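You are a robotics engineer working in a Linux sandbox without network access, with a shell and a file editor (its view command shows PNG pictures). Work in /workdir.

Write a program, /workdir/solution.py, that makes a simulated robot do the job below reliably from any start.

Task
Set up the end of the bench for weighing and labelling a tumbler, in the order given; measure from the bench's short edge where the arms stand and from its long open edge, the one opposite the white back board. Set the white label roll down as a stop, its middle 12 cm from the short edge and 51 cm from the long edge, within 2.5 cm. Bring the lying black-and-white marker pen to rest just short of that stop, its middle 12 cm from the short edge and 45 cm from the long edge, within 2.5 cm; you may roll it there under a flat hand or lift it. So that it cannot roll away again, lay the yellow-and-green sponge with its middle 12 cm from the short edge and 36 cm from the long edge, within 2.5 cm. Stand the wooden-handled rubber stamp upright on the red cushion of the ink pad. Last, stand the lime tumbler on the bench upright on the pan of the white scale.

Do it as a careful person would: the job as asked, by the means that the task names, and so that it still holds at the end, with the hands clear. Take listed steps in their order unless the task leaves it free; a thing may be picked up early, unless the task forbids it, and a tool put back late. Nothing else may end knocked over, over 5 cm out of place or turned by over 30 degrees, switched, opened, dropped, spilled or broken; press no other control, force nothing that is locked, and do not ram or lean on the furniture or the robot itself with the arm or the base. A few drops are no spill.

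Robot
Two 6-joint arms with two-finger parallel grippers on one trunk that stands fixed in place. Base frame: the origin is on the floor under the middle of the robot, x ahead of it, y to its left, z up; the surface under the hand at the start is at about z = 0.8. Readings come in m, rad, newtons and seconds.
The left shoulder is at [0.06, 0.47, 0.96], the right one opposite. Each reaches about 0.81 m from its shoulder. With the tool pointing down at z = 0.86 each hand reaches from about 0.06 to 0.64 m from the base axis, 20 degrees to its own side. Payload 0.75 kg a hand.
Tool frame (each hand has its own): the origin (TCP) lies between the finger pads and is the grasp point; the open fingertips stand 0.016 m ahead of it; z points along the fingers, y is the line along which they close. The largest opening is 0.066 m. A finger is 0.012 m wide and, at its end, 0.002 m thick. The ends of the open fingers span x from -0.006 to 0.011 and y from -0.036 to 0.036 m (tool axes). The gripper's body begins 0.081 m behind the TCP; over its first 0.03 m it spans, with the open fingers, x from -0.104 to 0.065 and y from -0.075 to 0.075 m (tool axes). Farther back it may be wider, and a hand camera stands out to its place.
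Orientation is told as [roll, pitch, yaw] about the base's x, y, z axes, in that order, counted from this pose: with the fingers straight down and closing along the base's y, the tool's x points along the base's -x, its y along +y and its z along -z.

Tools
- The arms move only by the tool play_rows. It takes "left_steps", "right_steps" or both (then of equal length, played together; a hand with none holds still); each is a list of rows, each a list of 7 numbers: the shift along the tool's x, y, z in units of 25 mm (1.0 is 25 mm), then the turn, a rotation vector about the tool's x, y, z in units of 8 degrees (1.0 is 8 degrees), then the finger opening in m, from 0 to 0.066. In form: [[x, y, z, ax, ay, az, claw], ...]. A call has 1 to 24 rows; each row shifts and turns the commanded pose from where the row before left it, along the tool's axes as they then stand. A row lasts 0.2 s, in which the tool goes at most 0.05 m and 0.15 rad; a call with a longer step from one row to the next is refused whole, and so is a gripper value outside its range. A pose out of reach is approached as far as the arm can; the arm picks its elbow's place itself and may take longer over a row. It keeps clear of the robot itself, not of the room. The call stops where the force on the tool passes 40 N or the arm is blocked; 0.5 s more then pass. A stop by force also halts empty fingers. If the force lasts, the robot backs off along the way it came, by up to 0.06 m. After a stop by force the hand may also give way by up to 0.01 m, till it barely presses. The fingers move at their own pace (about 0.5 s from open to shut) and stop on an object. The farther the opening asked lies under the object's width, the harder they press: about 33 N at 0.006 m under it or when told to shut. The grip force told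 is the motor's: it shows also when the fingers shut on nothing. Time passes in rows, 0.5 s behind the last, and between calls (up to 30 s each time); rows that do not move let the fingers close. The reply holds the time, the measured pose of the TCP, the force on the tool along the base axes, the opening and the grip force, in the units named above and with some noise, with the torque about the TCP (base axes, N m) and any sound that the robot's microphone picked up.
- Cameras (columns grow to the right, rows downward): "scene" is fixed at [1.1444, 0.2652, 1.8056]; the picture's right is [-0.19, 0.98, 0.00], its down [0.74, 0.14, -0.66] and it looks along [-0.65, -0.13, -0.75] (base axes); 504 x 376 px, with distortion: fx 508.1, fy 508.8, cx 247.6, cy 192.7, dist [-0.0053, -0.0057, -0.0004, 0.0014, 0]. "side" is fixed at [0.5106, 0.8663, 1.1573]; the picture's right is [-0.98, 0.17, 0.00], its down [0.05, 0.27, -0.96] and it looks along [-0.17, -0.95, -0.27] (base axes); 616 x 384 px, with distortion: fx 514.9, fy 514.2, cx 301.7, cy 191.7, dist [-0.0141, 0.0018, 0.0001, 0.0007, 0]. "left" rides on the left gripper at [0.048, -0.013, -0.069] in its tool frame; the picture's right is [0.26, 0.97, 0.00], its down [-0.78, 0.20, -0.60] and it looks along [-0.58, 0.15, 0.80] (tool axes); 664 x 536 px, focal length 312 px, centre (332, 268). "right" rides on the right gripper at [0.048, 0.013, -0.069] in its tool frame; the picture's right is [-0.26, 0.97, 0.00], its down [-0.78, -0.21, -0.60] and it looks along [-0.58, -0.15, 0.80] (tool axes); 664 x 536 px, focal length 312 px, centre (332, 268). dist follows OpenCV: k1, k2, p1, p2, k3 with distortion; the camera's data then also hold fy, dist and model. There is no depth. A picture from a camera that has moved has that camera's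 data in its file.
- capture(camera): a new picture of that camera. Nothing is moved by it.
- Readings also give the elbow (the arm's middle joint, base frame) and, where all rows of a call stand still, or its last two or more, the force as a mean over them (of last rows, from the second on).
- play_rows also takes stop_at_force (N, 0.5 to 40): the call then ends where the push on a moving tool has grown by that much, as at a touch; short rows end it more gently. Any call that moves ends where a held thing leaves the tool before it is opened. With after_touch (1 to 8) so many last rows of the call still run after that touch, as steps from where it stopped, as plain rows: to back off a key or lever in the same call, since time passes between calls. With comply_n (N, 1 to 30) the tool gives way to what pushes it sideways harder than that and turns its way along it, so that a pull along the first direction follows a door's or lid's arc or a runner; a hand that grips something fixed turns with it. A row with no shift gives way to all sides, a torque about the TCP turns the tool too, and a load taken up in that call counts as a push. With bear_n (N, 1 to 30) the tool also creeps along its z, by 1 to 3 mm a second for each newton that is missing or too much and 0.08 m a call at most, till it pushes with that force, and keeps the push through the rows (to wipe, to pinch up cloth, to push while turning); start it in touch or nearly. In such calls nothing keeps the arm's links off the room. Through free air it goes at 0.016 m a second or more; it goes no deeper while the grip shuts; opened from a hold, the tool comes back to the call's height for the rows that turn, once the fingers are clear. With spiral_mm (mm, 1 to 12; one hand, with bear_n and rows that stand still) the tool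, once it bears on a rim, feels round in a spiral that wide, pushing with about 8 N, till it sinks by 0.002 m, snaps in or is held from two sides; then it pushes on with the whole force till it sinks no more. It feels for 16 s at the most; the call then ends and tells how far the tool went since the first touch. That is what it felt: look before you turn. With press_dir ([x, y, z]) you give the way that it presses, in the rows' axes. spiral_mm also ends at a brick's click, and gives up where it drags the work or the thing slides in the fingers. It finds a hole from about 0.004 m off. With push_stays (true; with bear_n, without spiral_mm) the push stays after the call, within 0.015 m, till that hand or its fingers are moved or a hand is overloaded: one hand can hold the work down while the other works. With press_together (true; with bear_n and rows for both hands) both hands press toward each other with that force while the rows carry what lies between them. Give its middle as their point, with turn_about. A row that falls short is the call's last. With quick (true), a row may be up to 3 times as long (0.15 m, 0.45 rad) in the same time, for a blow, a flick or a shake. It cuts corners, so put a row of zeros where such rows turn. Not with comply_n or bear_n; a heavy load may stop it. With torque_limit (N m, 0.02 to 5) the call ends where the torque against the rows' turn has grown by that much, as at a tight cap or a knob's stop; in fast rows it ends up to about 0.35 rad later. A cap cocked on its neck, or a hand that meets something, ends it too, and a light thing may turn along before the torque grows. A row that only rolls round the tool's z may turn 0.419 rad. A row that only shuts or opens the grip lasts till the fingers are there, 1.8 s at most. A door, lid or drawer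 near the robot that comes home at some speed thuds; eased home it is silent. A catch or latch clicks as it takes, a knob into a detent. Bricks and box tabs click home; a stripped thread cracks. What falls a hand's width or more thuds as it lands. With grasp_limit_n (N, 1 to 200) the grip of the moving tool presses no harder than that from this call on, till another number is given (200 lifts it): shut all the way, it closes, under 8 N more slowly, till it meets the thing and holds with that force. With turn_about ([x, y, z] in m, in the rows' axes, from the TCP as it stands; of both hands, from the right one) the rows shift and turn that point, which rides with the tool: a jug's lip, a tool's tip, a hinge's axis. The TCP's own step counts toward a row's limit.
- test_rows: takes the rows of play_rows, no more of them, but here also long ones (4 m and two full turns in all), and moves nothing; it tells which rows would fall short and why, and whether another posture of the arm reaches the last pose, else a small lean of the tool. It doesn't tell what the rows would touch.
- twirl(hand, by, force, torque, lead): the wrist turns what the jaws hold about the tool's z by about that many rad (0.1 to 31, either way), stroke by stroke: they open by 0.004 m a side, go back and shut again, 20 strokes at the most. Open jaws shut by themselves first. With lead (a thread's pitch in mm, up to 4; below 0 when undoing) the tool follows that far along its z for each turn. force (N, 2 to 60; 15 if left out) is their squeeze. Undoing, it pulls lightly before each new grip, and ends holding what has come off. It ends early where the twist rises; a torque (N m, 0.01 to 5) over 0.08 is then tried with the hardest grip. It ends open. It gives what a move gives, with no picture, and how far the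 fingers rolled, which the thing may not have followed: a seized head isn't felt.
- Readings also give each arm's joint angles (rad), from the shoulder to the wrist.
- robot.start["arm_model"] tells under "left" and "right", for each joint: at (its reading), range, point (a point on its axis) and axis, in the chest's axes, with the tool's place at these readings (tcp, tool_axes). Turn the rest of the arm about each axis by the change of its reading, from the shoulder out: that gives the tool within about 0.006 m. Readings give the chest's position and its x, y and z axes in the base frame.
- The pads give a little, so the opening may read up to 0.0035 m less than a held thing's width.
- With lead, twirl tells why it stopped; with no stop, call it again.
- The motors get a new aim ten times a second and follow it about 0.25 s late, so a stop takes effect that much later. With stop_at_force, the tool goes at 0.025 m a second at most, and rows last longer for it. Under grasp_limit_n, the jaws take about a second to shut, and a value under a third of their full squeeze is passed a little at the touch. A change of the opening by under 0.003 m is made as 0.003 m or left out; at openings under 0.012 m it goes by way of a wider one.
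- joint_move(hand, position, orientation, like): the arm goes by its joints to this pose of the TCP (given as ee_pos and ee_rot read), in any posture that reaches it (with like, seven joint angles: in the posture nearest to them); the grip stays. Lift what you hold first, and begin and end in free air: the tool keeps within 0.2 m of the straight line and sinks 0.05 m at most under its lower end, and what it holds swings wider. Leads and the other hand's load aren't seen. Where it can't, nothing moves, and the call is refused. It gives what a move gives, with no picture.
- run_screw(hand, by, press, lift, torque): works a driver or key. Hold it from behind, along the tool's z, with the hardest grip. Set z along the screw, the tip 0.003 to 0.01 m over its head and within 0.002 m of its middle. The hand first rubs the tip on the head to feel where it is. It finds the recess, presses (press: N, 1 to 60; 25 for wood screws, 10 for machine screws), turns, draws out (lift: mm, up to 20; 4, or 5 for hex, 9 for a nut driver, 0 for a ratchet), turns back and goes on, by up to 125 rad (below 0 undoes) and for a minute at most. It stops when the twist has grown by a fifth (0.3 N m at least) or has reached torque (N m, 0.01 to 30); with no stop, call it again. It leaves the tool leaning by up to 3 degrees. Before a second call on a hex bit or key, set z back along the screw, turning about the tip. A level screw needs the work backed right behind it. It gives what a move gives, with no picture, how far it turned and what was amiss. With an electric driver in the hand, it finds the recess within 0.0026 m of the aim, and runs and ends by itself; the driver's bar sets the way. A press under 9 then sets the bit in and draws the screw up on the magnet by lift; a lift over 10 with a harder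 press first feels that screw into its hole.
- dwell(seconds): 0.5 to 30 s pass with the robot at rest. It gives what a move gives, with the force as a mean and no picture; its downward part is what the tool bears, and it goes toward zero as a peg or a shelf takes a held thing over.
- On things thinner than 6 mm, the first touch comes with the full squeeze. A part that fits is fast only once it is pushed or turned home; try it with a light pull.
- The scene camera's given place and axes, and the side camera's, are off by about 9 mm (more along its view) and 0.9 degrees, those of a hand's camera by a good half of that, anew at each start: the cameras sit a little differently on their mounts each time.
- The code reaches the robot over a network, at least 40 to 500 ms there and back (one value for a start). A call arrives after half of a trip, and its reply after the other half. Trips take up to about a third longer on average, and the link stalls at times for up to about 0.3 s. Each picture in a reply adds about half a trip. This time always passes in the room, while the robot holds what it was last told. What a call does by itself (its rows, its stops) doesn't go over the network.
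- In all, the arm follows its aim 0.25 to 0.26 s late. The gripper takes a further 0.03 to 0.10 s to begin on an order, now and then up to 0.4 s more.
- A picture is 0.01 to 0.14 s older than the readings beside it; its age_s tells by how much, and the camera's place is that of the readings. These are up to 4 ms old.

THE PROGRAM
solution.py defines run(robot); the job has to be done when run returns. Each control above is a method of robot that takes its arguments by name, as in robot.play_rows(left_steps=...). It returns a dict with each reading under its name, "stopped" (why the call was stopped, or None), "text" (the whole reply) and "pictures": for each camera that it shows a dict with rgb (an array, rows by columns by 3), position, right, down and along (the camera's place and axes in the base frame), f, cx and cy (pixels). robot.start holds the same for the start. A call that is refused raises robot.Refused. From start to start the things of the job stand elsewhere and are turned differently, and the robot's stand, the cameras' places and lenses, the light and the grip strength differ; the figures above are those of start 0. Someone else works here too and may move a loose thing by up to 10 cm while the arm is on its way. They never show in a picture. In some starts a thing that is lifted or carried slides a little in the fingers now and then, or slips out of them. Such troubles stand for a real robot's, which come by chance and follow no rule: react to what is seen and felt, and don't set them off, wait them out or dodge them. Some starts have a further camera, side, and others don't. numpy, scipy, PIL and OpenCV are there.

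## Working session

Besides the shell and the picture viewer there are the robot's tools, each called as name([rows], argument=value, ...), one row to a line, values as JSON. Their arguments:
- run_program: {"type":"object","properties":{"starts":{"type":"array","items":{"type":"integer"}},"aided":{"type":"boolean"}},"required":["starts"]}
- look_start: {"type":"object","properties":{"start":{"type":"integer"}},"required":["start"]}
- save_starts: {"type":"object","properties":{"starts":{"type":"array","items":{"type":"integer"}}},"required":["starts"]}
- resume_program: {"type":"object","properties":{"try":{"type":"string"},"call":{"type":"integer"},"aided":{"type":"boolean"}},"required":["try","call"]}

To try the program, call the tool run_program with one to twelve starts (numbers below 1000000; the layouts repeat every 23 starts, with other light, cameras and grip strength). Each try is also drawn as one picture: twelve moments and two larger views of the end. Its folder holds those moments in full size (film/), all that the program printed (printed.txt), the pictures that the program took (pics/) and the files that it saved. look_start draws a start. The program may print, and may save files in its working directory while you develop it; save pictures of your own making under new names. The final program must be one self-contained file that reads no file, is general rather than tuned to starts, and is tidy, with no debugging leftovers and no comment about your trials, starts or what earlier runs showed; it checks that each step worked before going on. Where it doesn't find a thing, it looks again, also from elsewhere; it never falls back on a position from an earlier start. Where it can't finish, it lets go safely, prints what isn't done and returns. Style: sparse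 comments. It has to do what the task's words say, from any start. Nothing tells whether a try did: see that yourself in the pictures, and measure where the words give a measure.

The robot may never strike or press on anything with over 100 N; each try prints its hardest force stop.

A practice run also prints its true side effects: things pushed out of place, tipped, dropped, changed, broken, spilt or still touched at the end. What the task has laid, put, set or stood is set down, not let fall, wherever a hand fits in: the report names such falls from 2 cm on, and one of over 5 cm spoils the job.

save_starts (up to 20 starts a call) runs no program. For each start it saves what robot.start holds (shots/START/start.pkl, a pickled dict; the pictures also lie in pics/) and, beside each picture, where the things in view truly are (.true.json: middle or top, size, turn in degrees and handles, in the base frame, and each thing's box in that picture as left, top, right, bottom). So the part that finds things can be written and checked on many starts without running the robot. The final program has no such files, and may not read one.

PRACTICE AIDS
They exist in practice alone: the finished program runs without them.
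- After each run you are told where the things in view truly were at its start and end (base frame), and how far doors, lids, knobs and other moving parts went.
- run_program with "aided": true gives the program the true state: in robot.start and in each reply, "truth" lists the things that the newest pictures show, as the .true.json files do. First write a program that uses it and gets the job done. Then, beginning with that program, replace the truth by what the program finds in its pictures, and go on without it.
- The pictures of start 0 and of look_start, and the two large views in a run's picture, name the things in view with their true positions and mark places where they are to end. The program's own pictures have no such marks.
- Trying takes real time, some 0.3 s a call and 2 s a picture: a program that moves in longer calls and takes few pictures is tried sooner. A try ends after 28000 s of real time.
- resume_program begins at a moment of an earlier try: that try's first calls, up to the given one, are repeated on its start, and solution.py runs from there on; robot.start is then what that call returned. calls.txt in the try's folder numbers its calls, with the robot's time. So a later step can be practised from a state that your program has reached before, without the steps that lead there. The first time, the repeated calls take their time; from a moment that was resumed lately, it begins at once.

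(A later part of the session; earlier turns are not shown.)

run_program(starts=[25,26,27,28,29,30,31,33,34,35,36,37], aided=true)

```text
start 25: the program did not end by itself; ended at 28 s after 12 calls; force stops 0; side effects: none; picture: runs/013_start25/film.png
truly, at the start (base frame, m): label roll middle [0.305, -0.409, 0.822], turned 64.0 degrees; marker pen middle [0.301, -0.127, 0.809], turned 0.0 degrees; sponge middle [0.457, 0.06, 0.816]; rubber stamp middle [0.507, -0.362, 0.839], turned 84.0 degrees; ink pad top [0.597, -0.386, 0.814], turned -79.0 degrees; lime travel tumbler middle [0.52, -0.164, 0.897], turned -175.0 degrees; kitchen scale pan top [0.677, -0.148, 0.818], turned 180.0 degrees; tumbler lid middle [0.52, -0.164, 0.985], turned -175.0 degrees; kitchen scale tare button middle [0.622, -0.044, 0.819], slid to -0.0 (shut 0.0, open 0.002)
truly, at the end (base frame, m): label roll middle [0.305, -0.409, 0.822], turned 64.0 degrees; marker pen middle [0.301, -0.127, 0.809], turned 0.0 degrees; sponge middle [0.457, 0.06, 0.816]; rubber stamp middle [0.507, -0.362, 0.839], turned 84.0 degrees; ink pad top [0.597, -0.386, 0.814], turned -79.0 degrees; lime travel tumbler middle [0.52, -0.164, 0.897], turned -175.0 degrees; kitchen scale pan top [0.677, -0.148, 0.818], turned 180.0 degrees; tumbler lid middle [0.52, -0.164, 0.985], turned -175.0 degrees
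truly, parts that move: kitchen scale tare button slides from 0 (shut) to 2 (open) mm: -0 at the start, -0 to -0 on the way, -0 at the end

start 26: the program did not end by itself; ended at 25 s after 12 calls; force stops 0; side effects: none; picture: runs/013_start26/film.png
truly, at the start (base frame, m): label roll middle [0.395, -0.317, 0.822], turned 14.0 degrees; marker pen middle [0.431, 0.001, 0.809], turned 0.0 degrees; sponge middle [0.427, 0.164, 0.816]; rubber stamp middle [0.472, -0.252, 0.839], turned 116.0 degrees; ink pad top [0.655, -0.299, 0.814], turned -57.0 degrees; lime travel tumbler middle [0.491, -0.109, 0.897], turned 90.0 degrees; kitchen scale pan top [0.652, -0.048, 0.818], turned 180.0 degrees; tumbler lid middle [0.491, -0.109, 0.985], turned 90.0 degrees; ink pad middle [0.685, -0.279, 0.808], turned -57.0 degrees; kitchen scale tare button middle [0.597, 0.056, 0.819], slid to -0.0 (shut 0.0, open 0.002); kitchen scale middle [0.652, -0.03, 0.809], turned 180.0 degrees
truly, at the end (base frame, m): label roll middle [0.395, -0.317, 0.822], turned 14.0 degrees; marker pen middle [0.431, 0.001, 0.809], turned 0.0 degrees; sponge middle [0.427, 0.164, 0.816]; rubber stamp middle [0.472, -0.252, 0.839], turned 116.0 degrees; ink pad top [0.655, -0.299, 0.814], turned -57.0 degrees; lime travel tumbler middle [0.491, -0.109, 0.897], turned 90.0 degrees; kitchen scale pan top [0.652, -0.048, 0.818], turned 180.0 degrees; tumbler lid middle [0.491, -0.109, 0.985], turned 90.0 degrees
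truly, parts that move: kitchen scale tare button slides from 0 (shut) to 2 (open) mm: -0 at the start, -0 to -0 on the way, -0 at the end

start 27: the program did not end by itself; ended at 27 s after 12 calls; force stops 0; side effects: none; picture: runs/013_start27/film.png
truly, at the start (base frame, m): label roll middle [0.394, -0.419, 0.822], turned 180.0 degrees; bench top top [0.95, -0.24, 0.8], turned -90.0 degrees; marker pen middle [0.422, -0.076, 0.809], turned 0.0 degrees; sponge middle [0.448, 0.137, 0.816]; rubber stamp middle [0.507, -0.392, 0.839], turned 149.0 degrees; ink pad top [0.63, -0.359, 0.814], turned -138.0 degrees; lime travel tumbler middle [0.47, -0.145, 0.897], turned -70.0 degrees; kitchen scale pan top [0.658, -0.148, 0.818], turned 180.0 degrees; tumbler lid middle [0.47, -0.145, 0.985], turned -70.0 degrees; ink pad middle [0.655, -0.386, 0.808], turned -138.0 degrees; kitchen scale tare button middle [0.603, -0.044, 0.819], slid to -0.0 (shut 0.0, open 0.002); tumbler lid middle [0.833, -0.4, 0.985], turned 180.0 degrees; kitchen scale middle [0.658, -0.13, 0.809], turned 180.0 degrees
truly, at the end (base frame, m): label roll middle [0.394, -0.419, 0.822], turned 180.0 degrees; bench top top [0.95, -0.24, 0.8], turned -90.0 degrees; marker pen middle [0.422, -0.076, 0.809], turned 0.0 degrees; sponge middle [0.448, 0.137, 0.816]; rubber stamp middle [0.507, -0.392, 0.839], turned 149.0 degrees; ink pad top [0.63, -0.359, 0.814], turned -138.0 degrees; lime travel tumbler middle [0.47, -0.145, 0.897], turned -70.0 degrees; kitchen scale pan top [0.658, -0.148, 0.818], turned 180.0 degrees; tumbler lid middle [0.47, -0.145, 0.985], turned -70.0 degrees
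truly, parts that move: kitchen scale tare button slides from 0 (shut) to 2 (open) mm: -0 at the start, -0 to -0 on the way, -0 at the end

start 28: the program ran to its end; ended at 407 s after 204 calls; force stops 0; side effects: none; picture: runs/013_start28/film.png
truly, at the start (base frame, m): label roll middle [0.445, -0.326, 0.822], turned 51.0 degrees; marker pen middle [0.406, -0.102, 0.809], turned 0.0 degrees; sponge middle [0.584, 0.115, 0.816]; rubber stamp middle [0.489, -0.213, 0.839], turned -132.0 degrees; ink pad top [0.617, -0.422, 0.814], turned -15.0 degrees; lime travel tumbler middle [0.539, -0.12, 0.897], turned -90.0 degrees; kitchen scale pan top [0.664, -0.148, 0.818], turned -180.0 degrees; tumbler lid middle [0.539, -0.12, 0.985], turned -90.0 degrees; kitchen scale tare button middle [0.609, -0.044, 0.819], slid to -0.0 (shut 0.0, open 0.002)
truly, at the end (base frame, m): label roll middle [0.356, -0.262, 0.822], turned 53.0 degrees; marker pen middle [0.353, -0.2, 0.809], turned 1.0 degrees; sponge middle [0.345, -0.105, 0.816]; rubber stamp middle [0.62, -0.421, 0.853], turned 167.0 degrees; ink pad top [0.617, -0.422, 0.814], turned -15.0 degrees; lime travel tumbler middle [0.668, -0.148, 0.915], turned -92.0 degrees; kitchen scale pan top [0.664, -0.148, 0.818], turned 180.0 degrees
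truly, parts that move: kitchen scale tare button slides from 0 (shut) to 2 (open) mm: -0 at the start, -0 to -0 on the way, -0 at the end; top drawer unit drawer slides from 0 (shut) to 455 (open) mm: 0 at the start, 0 to 0 on the way, 0 at the end; right counter flask box lid turns from 0 (shut) to 170 (open) degrees: -0 at the start, -0 to -0 on the way, -0 at the end
 42 MISHAP the pen is not where it was
117   REFUGE True [-0.0, 0.0, -29.6, 1.0, 2.6, 0.0]
162   REFUGE True [0.0, -0.0, -1.8, -0.0, -0.7, -0.0]
All five things are in place.
calls 204 pictures 77 cpu 51

start 29: the program ran to its end; ended at 271 s after 148 calls; force stops 0; side effects: none; picture: runs/013_start29/film.png
truly, at the start (base frame, m): label roll middle [0.278, -0.173, 0.822], turned 0.0 degrees; marker pen middle [0.378, 0.05, 0.809], turned 0.0 degrees; sponge middle [0.346, 0.211, 0.816]; rubber stamp middle [0.478, -0.329, 0.839], turned -163.0 degrees; ink pad top [0.662, -0.231, 0.814], turned -171.0 degrees; lime travel tumbler middle [0.469, -0.095, 0.897], turned 115.0 degrees; kitchen scale pan top [0.634, -0.048, 0.818], turned 180.0 degrees; tumbler lid middle [0.469, -0.095, 0.985], turned 115.0 degrees; kitchen scale tare button middle [0.579, 0.056, 0.819], slid to -0.0 (shut 0.0, open 0.002); kitchen scale middle [0.634, -0.03, 0.809], turned 180.0 degrees
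truly, at the end (base frame, m): label roll middle [0.351, -0.156, 0.822], turned 0.0 degrees; bench top top [0.95, -0.14, 0.8], turned -90.0 degrees; marker pen middle [0.354, -0.099, 0.809], turned -13.0 degrees; sponge middle [0.347, -0.009, 0.816]; rubber stamp middle [0.668, -0.226, 0.853], turned -9.0 degrees; ink pad top [0.662, -0.231, 0.814], turned -171.0 degrees; lime travel tumbler middle [0.637, -0.048, 0.915], turned 136.0 degrees; kitchen scale pan top [0.634, -0.048, 0.818], turned 180.0 degrees
truly, parts that move: kitchen scale tare button slides from 0 (shut) to 2 (open) mm: -0 at the start, -0 to -0 on the way, -0 at the end; top drawer unit drawer slides from 0 (shut) to 455 (open) mm: 0 at the start, 0 to 0 on the way, 0 at the end; right counter flask box lid turns from 0 (shut) to 170 (open) degrees: -0 at the start, -0 to -0 on the way, -0 at the end
All five things are in place.
calls 148 pictures 55 cpu 38

start 30: the program ran to its end; ended at 301 s after 164 calls; force stops 0; side effects: none; picture: runs/013_start30/film.png
truly, at the start (base frame, m): label roll middle [0.263, -0.369, 0.822], turned 61.0 degrees; marker pen middle [0.375, -0.078, 0.809], turned 0.0 degrees; sponge middle [0.509, 0.056, 0.816]; rubber stamp middle [0.512, -0.325, 0.839], turned -24.0 degrees; ink pad top [0.713, -0.337, 0.814], turned 116.0 degrees; lime travel tumbler middle [0.502, -0.22, 0.897], turned 0.0 degrees; kitchen scale pan top [0.661, -0.148, 0.818], turned 180.0 degrees; tumbler lid middle [0.502, -0.22, 0.985], turned 0.0 degrees; kitchen scale tare button middle [0.606, -0.044, 0.819], slid to -0.0 (shut 0.0, open 0.002); kitchen scale middle [0.661, -0.13, 0.809], turned 180.0 degrees
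truly, at the end (base frame, m): label roll middle [0.349, -0.251, 0.822], turned 62.0 degrees; marker pen middle [0.353, -0.187, 0.809], turned 0.0 degrees; sponge middle [0.352, -0.105, 0.816]; rubber stamp middle [0.719, -0.329, 0.853], turned -62.0 degrees; ink pad top [0.713, -0.337, 0.814], turned 116.0 degrees; lime travel tumbler middle [0.665, -0.14, 0.915], turned -25.0 degrees; kitchen scale pan top [0.661, -0.148, 0.818], turned 180.0 degrees
truly, parts that move: kitchen scale tare button slides from 0 (shut) to 2 (open) mm: -0 at the start, -0 to -0 on the way, -0 at the end; top drawer unit drawer slides from 0 (shut) to 455 (open) mm: 0 at the start, 0 to 0 on the way, 0 at the end; right counter flask box lid turns from 0 (shut) to 170 (open) degrees: -0 at the start, -0 to -0 on the way, -0 at the end; middle counter flask box lid turns from 0 (shut) to 170 (open) degrees: -0 at the start, -0 to -0 on the way, -0 at the end
 17 MISHAP something has moved
All five things are in place.
calls 164 pictures 61 cpu 43

start 31: the program ran to its end; ended at 299 s after 152 calls; force stops 0; side effects: none; picture: runs/013_start31/film.png
truly, at the start (base frame, m): label roll middle [0.336, -0.253, 0.822], turned 108.0 degrees; marker pen middle [0.459, 0.025, 0.809], turned 0.0 degrees; sponge middle [0.456, 0.177, 0.816]; rubber stamp middle [0.476, -0.262, 0.839], turned 0.0 degrees; ink pad top [0.563, -0.31, 0.814], turned -88.0 degrees; lime travel tumbler middle [0.468, -0.08, 0.897], turned 26.0 degrees; kitchen scale pan top [0.63, -0.048, 0.818], turned 180.0 degrees; tumbler lid middle [0.468, -0.08, 0.985], turned 26.0 degrees; kitchen scale tare button middle [0.575, 0.056, 0.819], slid to -0.0 (shut 0.0, open 0.002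); ink pad middle [0.599, -0.308, 0.808], turned -88.0 degrees; kitchen scale middle [0.63, -0.03, 0.809], turned 180.0 degrees
truly, at the end (base frame, m): label roll middle [0.352, -0.153, 0.822], turned 109.0 degrees; bench top top [0.95, -0.14, 0.8], turned -90.0 degrees; marker pen middle [0.354, -0.099, 0.809], turned -13.0 degrees; sponge middle [0.347, -0.005, 0.816]; rubber stamp middle [0.562, -0.31, 0.853], turned -89.0 degrees; ink pad top [0.563, -0.31, 0.814], turned -88.0 degrees; lime travel tumbler middle [0.632, -0.046, 0.915], turned 43.0 degrees; kitchen scale pan top [0.63, -0.048, 0.818], turned 180.0 degrees
truly, parts that move: kitchen scale tare button slides from 0 (shut) to 2 (open) mm: -0 at the start, -0 to -0 on the way, -0 at the end; top drawer unit drawer slides from 0 (shut) to 455 (open) mm: 0 at the start, 0 to 0 on the way, 0 at the end; right counter flask box lid turns from 0 (shut) to 170 (open) degrees: -0 at the start, -0 to -0 on the way, -0 at the end
All five things are in place.
calls 152 pictures 56 cpu 41

start 33: the program did not end by itself; ended at 26 s after 12 calls; force stops 0; side effects: none; picture: runs/013_start33/film.png
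truly, at the start (base frame, m): label roll middle [0.376, -0.411, 0.822], turned -46.0 degrees; bench top top [0.95, -0.24, 0.8], turned -90.0 degrees; marker pen middle [0.412, -0.061, 0.809], turned 0.0 degrees; sponge middle [0.574, 0.062, 0.816]; rubber stamp middle [0.462, -0.336, 0.839], turned 75.0 degrees; ink pad top [0.606, -0.328, 0.814], turned -151.0 degrees; lime travel tumbler middle [0.507, -0.173, 0.897], turned -92.0 degrees; kitchen scale pan top [0.652, -0.148, 0.818], turned 180.0 degrees; tumbler lid middle [0.507, -0.173, 0.985], turned -92.0 degrees; kitchen scale tare button middle [0.597, -0.044, 0.819], slid to -0.0 (shut 0.0, open 0.002); kitchen scale middle [0.652, -0.13, 0.809], turned 180.0 degrees; ink pad middle [0.624, -0.359, 0.808], turned -151.0 degrees
truly, at the end (base frame, m): label roll middle [0.376, -0.411, 0.822], turned -46.0 degrees; bench top top [0.95, -0.24, 0.8], turned -90.0 degrees; marker pen middle [0.412, -0.061, 0.809], turned 0.0 degrees; sponge middle [0.574, 0.062, 0.816]; rubber stamp middle [0.462, -0.336, 0.839], turned 75.0 degrees; ink pad top [0.606, -0.328, 0.814], turned -151.0 degrees; lime travel tumbler middle [0.507, -0.173, 0.897], turned -92.0 degrees; kitchen scale pan top [0.652, -0.148, 0.818], turned 180.0 degrees; tumbler lid middle [0.507, -0.173, 0.985], turned -92.0 degrees
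truly, parts that move: kitchen scale tare button slides from 0 (shut) to 2 (open) mm: -0 at the start, -0 to -0 on the way, -0 at the end

start 34: the program ran to its end; ended at 291 s after 146 calls; force stops 0; side effects: none; picture: runs/013_start34/film.png
truly, at the start (base frame, m): label roll middle [0.409, -0.224, 0.822], turned 80.0 degrees; bench top top [0.95, -0.14, 0.8], turned -90.0 degrees; marker pen middle [0.428, 0.021, 0.809], turned 0.0 degrees; sponge middle [0.531, 0.263, 0.816]; rubber stamp middle [0.474, -0.129, 0.839], turned 83.0 degrees; ink pad top [0.681, -0.268, 0.814], turned 99.0 degrees; lime travel tumbler middle [0.492, -0.042, 0.897], turned -38.0 degrees; kitchen scale pan top [0.647, -0.048, 0.818], turned 180.0 degrees; tumbler lid middle [0.492, -0.042, 0.985], turned -38.0 degrees; ink pad middle [0.645, -0.274, 0.808], turned 99.0 degrees; kitchen scale tare button middle [0.592, 0.056, 0.819], slid to -0.0 (shut 0.0, open 0.002)
truly, at the end (base frame, m): label roll middle [0.35, -0.162, 0.822], turned 80.0 degrees; bench top top [0.95, -0.14, 0.8], turned -90.0 degrees; marker pen middle [0.347, -0.104, 0.809], turned -6.0 degrees; sponge middle [0.346, -0.009, 0.816]; rubber stamp middle [0.684, -0.266, 0.853], turned 88.0 degrees; ink pad top [0.681, -0.268, 0.814], turned 99.0 degrees; lime travel tumbler middle [0.646, -0.047, 0.915], turned -18.0 degrees; kitchen scale pan top [0.647, -0.048, 0.818], turned 180.0 degrees
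truly, parts that move: kitchen scale tare button slides from 0 (shut) to 2 (open) mm: -0 at the start, -0 to -0 on the way, -0 at the end; top drawer unit drawer slides from 0 (shut) to 455 (open) mm: 0 at the start, 0 to 0 on the way, 0 at the end; right counter flask box lid turns from 0 (shut) to 170 (open) degrees: -0 at the start, -0 to -0 on the way, -0 at the end
All five things are in place.
calls 146 pictures 58 cpu 43

start 35: the program ran to its end; ended at 392 s after 225 calls; force stops 0; side effects: sponge is still touched; picture: runs/013_start35/film.png
truly, at the start (base frame, m): label roll middle [0.452, -0.3, 0.822], turned -169.0 degrees; marker pen middle [0.413, 0.084, 0.809], turned 0.0 degrees; sponge middle [0.5, 0.274, 0.816]; rubber stamp middle [0.525, -0.101, 0.839], turned 176.0 degrees; ink pad top [0.564, -0.308, 0.814], turned -63.0 degrees; lime travel tumbler middle [0.517, 0.025, 0.897], turned 5.0 degrees; kitchen scale pan top [0.659, -0.048, 0.818], turned 180.0 degrees; tumbler lid middle [0.517, 0.025, 0.985], turned 5.0 degrees; kitchen scale tare button middle [0.604, 0.056, 0.819], slid to -0.0 (shut 0.0, open 0.002); ink pad middle [0.596, -0.291, 0.808], turned -63.0 degrees
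truly, at the end (base frame, m): label roll middle [0.359, -0.162, 0.822], turned -166.0 degrees; marker pen middle [0.354, -0.104, 0.809], turned -13.0 degrees; sponge middle [0.325, 0.455, 1.104]; rubber stamp middle [0.57, -0.306, 0.853], turned 117.0 degrees; ink pad top [0.564, -0.308, 0.814], turned -63.0 degrees; lime travel tumbler middle [0.64, -0.065, 0.915], turned 27.0 degrees; kitchen scale pan top [0.659, -0.048, 0.818], turned 180.0 degrees
truly, parts that move: kitchen scale tare button slides from 0 (shut) to 2 (open) mm: -0 at the start, -0 to -0 on the way, -0 at the end; top drawer unit drawer slides from 0 (shut) to 455 (open) mm: 0 at the start, 0 to 0 on the way, 0 at the end; right counter flask box lid turns from 0 (shut) to 170 (open) degrees: -0 at the start, -0 to -0 on the way, -0 at the end
 88   HANGING
132   REFUGE True [0.0, 0.0, -9.9, -2.1, 3.3, -0.0]
Stopped: the sponge cannot be found
Not done: lay the sponge before the pen
calls 225 pictures 99 cpu 61

start 36: the program ran to its end; ended at 311 s after 181 calls; force stops 0; side effects: none; picture: runs/013_start36/film.png
truly, at the start (base frame, m): label roll middle [0.424, -0.326, 0.822], turned 44.0 degrees; bench top top [0.95, -0.14, 0.8], turned -90.0 degrees; marker pen middle [0.308, 0.0, 0.809], turned 0.0 degrees; sponge middle [0.572, 0.212, 0.816]; rubber stamp middle [0.481, -0.228, 0.839], turned -99.0 degrees; ink pad top [0.669, -0.302, 0.814], turned -22.0 degrees; lime travel tumbler middle [0.476, -0.115, 0.897], turned 154.0 degrees; kitchen scale pan top [0.661, -0.048, 0.818], turned -180.0 degrees; tumbler lid middle [0.476, -0.115, 0.985], turned 154.0 degrees; kitchen scale tare button middle [0.606, 0.056, 0.819], slid to -0.0 (shut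 0.0, open 0.002); kitchen scale middle [0.661, -0.03, 0.809], turned -180.0 degrees
truly, at the end (base frame, m): label roll middle [0.35, -0.166, 0.822], turned 46.0 degrees; bench top top [0.95, -0.14, 0.8], turned -90.0 degrees; marker pen middle [0.352, -0.097, 0.809], turned 1.0 degrees; sponge middle [0.345, -0.01, 0.816]; rubber stamp middle [0.678, -0.302, 0.853], turned 157.0 degrees; ink pad top [0.669, -0.302, 0.814], turned -22.0 degrees; lime travel tumbler middle [0.646, -0.065, 0.915], turned 174.0 degrees; kitchen scale pan top [0.661, -0.048, 0.818], turned 180.0 degrees
truly, parts that move: kitchen scale tare button slides from 0 (shut) to 2 (open) mm: -0 at the start, -0 to -0 on the way, -0 at the end; top drawer unit drawer slides from 0 (shut) to 455 (open) mm: 0 at the start, 0 to 0 on the way, 0 at the end; right counter flask box lid turns from 0 (shut) to 170 (open) degrees: -0 at the start, -0 to -0 on the way, -0 at the end
103   REFUGE True [0.0, 15.0, -25.4, 7.7, 0.3, -0.0]
107   REFUGE True [0.0, -0.0, -23.4, -5.4, 2.6, 0.0]
All five things are in place.
calls 181 pictures 66 cpu 45

start 37: the program ran to its end; ended at 266 s after 150 calls; force stops 0; side effects: none; picture: runs/013_start37/film.png
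truly, at the start (base frame, m): label roll middle [0.396, -0.11, 0.822], turned 42.0 degrees; marker pen middle [0.411, -0.037, 0.809], turned 0.0 degrees; sponge middle [0.445, 0.208, 0.816]; rubber stamp middle [0.448, -0.256, 0.839], turned 82.0 degrees; ink pad top [0.622, -0.213, 0.814], turned -162.0 degrees; lime travel tumbler middle [0.498, -0.096, 0.897], turned 167.0 degrees; kitchen scale pan top [0.646, -0.048, 0.818], turned -180.0 degrees; tumbler lid middle [0.498, -0.096, 0.985], turned 167.0 degrees; kitchen scale tare button middle [0.591, 0.056, 0.819], slid to -0.0 (shut 0.0, open 0.002); kitchen scale middle [0.646, -0.03, 0.809], turned -180.0 degrees
truly, at the end (base frame, m): label roll middle [0.351, -0.154, 0.822], turned 43.0 degrees; marker pen middle [0.351, -0.09, 0.809], turned 0.0 degrees; sponge middle [0.343, -0.009, 0.816]; rubber stamp middle [0.624, -0.212, 0.853], turned 29.0 degrees; ink pad top [0.623, -0.213, 0.814], turned -162.0 degrees; lime travel tumbler middle [0.621, -0.044, 0.915], turned -172.0 degrees; kitchen scale pan top [0.646, -0.048, 0.818], turned -180.0 degrees
truly, parts that move: kitchen scale tare button slides from 0 (shut) to 2 (open) mm: -0 at the start, -0 to -0 on the way, -0 at the end; top drawer unit drawer slides from 0 (shut) to 455 (open) mm: 0 at the start, 0 to 0 on the way, 0 at the end; right counter flask box lid turns from 0 (shut) to 170 (open) degrees: -0 at the start, -0 to -0 on the way, -0 at the end
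All five things are in place.
calls 150 pictures 55 cpu 40
```

```bash
cd /workdir; ls; ls runs | tail -20; ls runs/013_start25; cat runs/013_start25/calls.txt; cat runs/013_start25/printed.txt; wc -l src/* solution.py
```

```text
dev
pics
runs
shots
solution.py
src
start0
011_start16
011_start3
012_start0
012_start1
012_start15
012_start16
012_start18
012_start9
013_start25
013_start26
013_start27
013_start28
013_start29
013_start30
013_start31
013_start33
013_start34
013_start35
013_start36
013_start37
calls.txt
film
film.png
pics
printed.txt
solution.py
1 4.9 s play_rows
2 5.1 s capture
3 10.1 s play_rows
4 10.4 s capture
5 14.1 s play_rows
6 14.4 s capture
7 18.2 s play_rows
8 18.4 s capture
9 25.3 s play_rows
10 25.6 s capture
11 26.5 s capture
12 27.2 s capture
    75 src/a_geo.py
    96 src/b_shapes.py
   188 src/c_view.py
   492 src/d_world.py
   191 src/e_plan.py
   119 src/f_arm.py
   239 src/g_job.py
   266 src/h_job.py
  1703 solution.py
  3369 total
```

```bash
cd /workdir; cat src/h_job.py
```

```text
class Job:
    def __init__(self, robot):
        self.robot, self.reading = robot, robot.start
        self.world = World()
        self.planner = Planner(self.world)
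        self.arms = {hand: Arm(self, hand) for hand in HANDS}
        self.cameras = [c for c in ("scene", "side") if c in robot.start["pictures"]]
        self.views = []

    def look(self, *cameras, pictures=None):
        seen = set()
        for camera in cameras:
            view = View(camera, (pictures or self.robot.capture(camera=camera)["pictures"])[camera], self.reading)
            seen |= self.world.observe(view)
            if "bench" not in self.world.pose:
                self.views.append(view)
        return seen

    def travel(self, hand, q):
        arm = self.arms[hand]
        path = None if q is None else Room(self.world, hand).route(arm.stance(), unwound(q, hand), arm.claw)[0]
        if path is None:
            raise Mishap("there is no clear way")
        arm.move(path[1:])

    def park(self, *hands):
        for hand in hands:
            arm = self.arms[hand]
            if norm(arm.pose().p - PARK[hand][:3]) > 0.04:
                try:
                    self.travel(hand, PARK[hand])
                except Mishap:
                    arm.move(raised(arm.stance(), 0.05), 0.015)
                    self.travel(hand, PARK[hand])

    def peer(self, hand, x, y, yaw):
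        with suppress(Mishap):
            self.travel(hand, Room(self.world, hand).viewpoint([x, y, TOP], rad(yaw)))
        self.look(hand)

    def survey(self):
        world = self.world
        self.look(*self.cameras, *HANDS, pictures=self.robot.start["pictures"])
        y = np.clip(max((pose.p[1] for pose in world.known().values()), default=0.15), 0.05, 0.3)
        for hand, spots in (("right", [(0.4, y - 0.37, 0)]), ("left", [(0.42, y + 0.06, 60), (0.35, y + 0.02, -5)])):
            for spot in spots:
                self.peer(hand, *spot)
            self.park(hand)
            self.look(hand)
        self.look(*self.cameras)
        spots = list(SWEEP)
        while not (world.known() and world.find_bench(self.views)):
            if not spots:
                raise Mishap("the bench's edges were not found")
            self.park(OTHER[spots[0][0]])
            self.peer(*spots.pop(0))
        with suppress(Mishap):
            self.find(*THINGS)

    def find(self, *names):
        """Looks again, from more and more places, until these things have been seen where they are believed to be."""
        world, tried = self.world, []
        if not set(names) <= world.sure:
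            self.look(*self.cameras)
        while missing := [name for name in names if name not in world.sure]:
            near = [("left" if pose.p[1] > 0 else "right", *pose.p[:2], yaw)
                    for name, pose in world.known().items() if name in missing for yaw in (0, 50, -50)]
            spots = [s for s in near + SWEEP if not any(s[::3] == t[::3] and norm(np.subtract(s[1:3], t[1:3])) < 0.03 for t in tried)]
            if not spots or len(tried) > 16:
                raise Mishap("the " + " and the ".join(missing) + " cannot be found")
            note("FIND", missing, spots[0])
            tried.append(spots[0])
            self.park(OTHER[spots[0][0]])
            self.peer(*spots[0])
            if not set(names) <= world.sure:
                self.look(*self.cameras)

    def line_up(self, plan):
        """Brings the open hand to just before the thing, guided by its camera."""
        world, planner, arm, name = self.world, self.planner, self.arms[plan.hand], plan.name
        self.park(OTHER[plan.hand])
        arm.claw = OPEN
        self.travel(plan.hand, backed(planner.approach(plan)[0], 0.06))
        for _ in range(2):
            world.loosen(name, spread(0.002, 0, 0, rad(2) if PERIOD[name] else 0))
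            if name not in self.look(plan.hand):
                world.sure.discard(name)
                raise Mishap(f"the {name} is not where it was")
            if planner.outdated(plan):
                raise Mishap("something has moved")
            arm.settle(planner.approach(plan)[0], 0.0012)

    def take(self, plan):
        world, arm, name, hold = self.world, self.arms[plan.hand], plan.name, plan.hold
        path = self.planner.approach(plan)
        world.sure.discard(name)
        if hold.wide < OPEN:
            arm.grip(hold.wide)
        for q in path[1:-1]:
            arm.move(q, 0.004)
        arm.move(path[-1], 0.007)
        arm.settle(path[-1], 0.0025, 1)
        arm.grip(hold.shut)
        note("  gripped", arm.opening(), arm.squeeze(), 1000 * arm.pose().to(pose_of(path[-1])))
        if not hold.holds(arm.opening(), arm.squeeze()):
            raise Mishap(f"the fingers did not get the {name}")
        plan.grip = arm.pose().inv() * world.pose[name]
        plan.grip.p[1] -= plan.grip([0, 0, hold.height])[1]
        world.held, world.grip = name, (plan.hand, plan.grip)

    def slid(self, plan):
        """Feels and looks whether the thing is still held as it was; if it has slid, the plan takes over its new pose."""
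        if not self.arms[plan.hand].laden():
            raise Slip(f"the {plan.name} slipped out of the fingers")
        self.look(plan.hand)
        change = self.world.grip[1] * plan.grip.inv()
        note("  held", self.arms[plan.hand].opening(), self.arms[plan.hand].squeeze(), (1000 * (change(PINCH) - PINCH)).round(1), np.degrees(rotvec(change.R)).round(1))
        if norm(change(PINCH) - PINCH) < 0.006 and norm(rotvec(change.R)) < rad(6.5):
            return False
        plan.grip = self.world.grip[1]
        return True

    def carry(self, plan, upset=False):
        """Carries the thing to above its place in legs, watching it and the place. If it slides, or the place cannot
        be reached, it goes to the nearest free place instead. Returns the plan that it ends with."""
        planner, arm, way = self.planner, self.arms[plan.hand], None
        if not upset:
            arm.move(raised(arm.stance(), lift(self.world.pose[plan.name])), 0.01)
        for _ in range(30):
            arrived = way is not None and not len(way)
            if arrived:
                self.look("scene")
            upset = self.slid(plan) or upset
            if not upset and (way is None or planner.outdated(plan)):
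                plan.layout, way = self.world.known(), planner.carry_route(plan, arm.stance())[0]
                upset, arrived = way is None or np.isinf(planner.fit(plan)), False
            if upset:
                plan, upset, arrived = planner.refuge(plan, arm.pose() * plan.grip), False, False
                miss = (arm.pose() * plan.grip).to(planner.goal(plan))
                note("  REFUGE", plan.aside, (miss * [1000, 1000, 1000, 57, 57, 57]).round(1))
                if norm(miss[:2]) < 0.006 and norm(miss[3:]) < rad(5):
                    break
                near, _, low, _, _ = Room(self.world, plan.hand, (plan.name,)).check(arm.stance(), arm.opening(), plan.grip(SKIN[plan.name]))
                arm.move(raised(arm.stance(), np.clip(0.015 - min(near, low), 0, 0.02)), 0.008)
                plan.layout, way = self.world.known(), planner.carry_route(plan, arm.stance())[0]
                if way is None:
                    raise Mishap(f"there is no way to set the {plan.name} down")
            if arrived:
                break
            run = np.cumsum(norm(np.diff(np.vstack([arm.stance(), way]), axis=0) * [1, 1, 1, 0.03, 0.15, 0.15]))
            count = np.searchsorted(run, run[-1] / max(np.ceil(run[-1] / plan.hold.leg), 1)) + 1
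            arm.move(way[:count], 0.02)
            way = way[count:]
        return plan

    def set_down(self, plan, q):
        """Lowers the hand until it falls behind its command: then the thing stands."""
        arm = self.arms[plan.hand]
        if arm.stance()[2] > q[2] + 0.012:
            arm.move(raised(q, 0.012), 0.008)
            arm.settle(raised(q, 0.01), 0.002, 1)
        for depth in (0.006, 0.011, 0.016):
            arm.move(raised(q, -depth), 0.004)
            if arm.stance()[2] > q[2] - depth + 0.003:
                break
        note("  set", 1000 * arm.pose().to(pose_of(q)))
        arm.relax()

    def let_go(self, plan):
        world, arm = self.world, self.arms[plan.hand]
        q, held = arm.stance(), world.held and arm.laden()
        if world.held:
            world.release(arm.pose() * plan.grip, 0.005 if held else 0.02)
        arm.grip(plan.hold.loose)
        if plan.hold.soft and held:
            for end in (self.planner.exits(plan, q) * 4)[:4]:
                arm.move([end, raised(end, 0.015)], 0.01 if norm((end - q)[:2]) > 0.01 else 0.045)
                if plan.name in self.look(plan.hand) and plan.name in world.sure:
                    break
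                note("  HANGING")
                arm.move([end, q], 0.01)
                arm.grip(0.05)
                arm.grip(OPEN)
            arm.move(raised(arm.stance(), 0.04), 0.015)
        else:
            arm.move(backed(arm.stance(), standoff(plan)), 0.01, rest=0)
            arm.claw = OPEN
            arm.move(backed(arm.stance(), 0.04), 0.015)
        self.look(plan.hand)

    def put_down(self, plan):
        """After a mishap: sets down what is still held, at a free place if the arm gets there."""
        arm = self.arms[plan.hand]
        if self.world.held and arm.laden():
            with suppress(Mishap):
                plan = self.carry(plan, upset=True)
            with suppress(Mishap):
                pose = arm.pose() * plan.grip
                self.set_down(plan, raised(arm.stance(), self.world.ground(plan.name, pose.p) - pose(SKIN[plan.name])[:, 2].min()))
        return plan

    def shift(self, plan):
        self.line_up(plan)
        try:
            self.take(plan)
            plan = self.carry(plan)
            self.set_down(plan, self.planner.setting(plan))
        except Mishap:
            plan = self.put_down(plan)
            raise
        finally:
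            self.let_go(plan)

    def bring(self, name):
        """Moves a thing to its goal, again and again until it is seen to be there."""
        world, planner = self.world, self.planner
        for _ in range(10):
            self.find(*involved(name))
            plan = planner.next_move(name)
            if plan is None:
                raise Mishap(f"there is no way to take the {name}")
            take = planner.taking(plan)
            note("PLAN", plan.name, plan.hand, "aside" * plan.aside, np.degrees(take[3:]).round())
            try:
                self.shift(plan)
            except Mishap as mishap:
                note("MISHAP", mishap)
                planner.failed.append((plan.hand, take))
            self.look(*self.cameras)
            self.find(plan.name, *involved(name))
            if planner.in_place(name, 0.015):
                note("PLACED", name, 1000 * (planner.target(name).inv() * world.pose[name]).p)
                return
        raise Mishap(f"the {name} did not come to its place")

    def undone(self):
        return [name for name in ORDER if "bench" not in self.world.pose or not self.planner.in_place(name, 0.021)]

    def work(self):
        """Does the steps in order, and starts again from any that has come undone."""
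        self.survey()
        step = 0
        for _ in range(12):
            self.bring(ORDER[step])
            step += 1
            if step == len(ORDER):
                self.park(*HANDS)
                self.world.sure -= set(ORDER)
                self.look(*self.cameras, *HANDS)
            self.find(*(n for name in ORDER[:step] for n in involved(name)))
            step = min([step] + [ORDER.index(name) for name in self.undone()])
            if step == len(ORDER):
                return


def run(robot):
    job = Job(robot)
    try:
        job.work()
    except Mishap as mishap:
        print("Stopped:", mishap)
    for hand in HANDS:
        with suppress(Mishap):
            job.park(hand)
    undone = job.undone()
    print("Not done: " + "; ".join(STEPS[name] for name in undone) if undone else "All five things are in place.")
```

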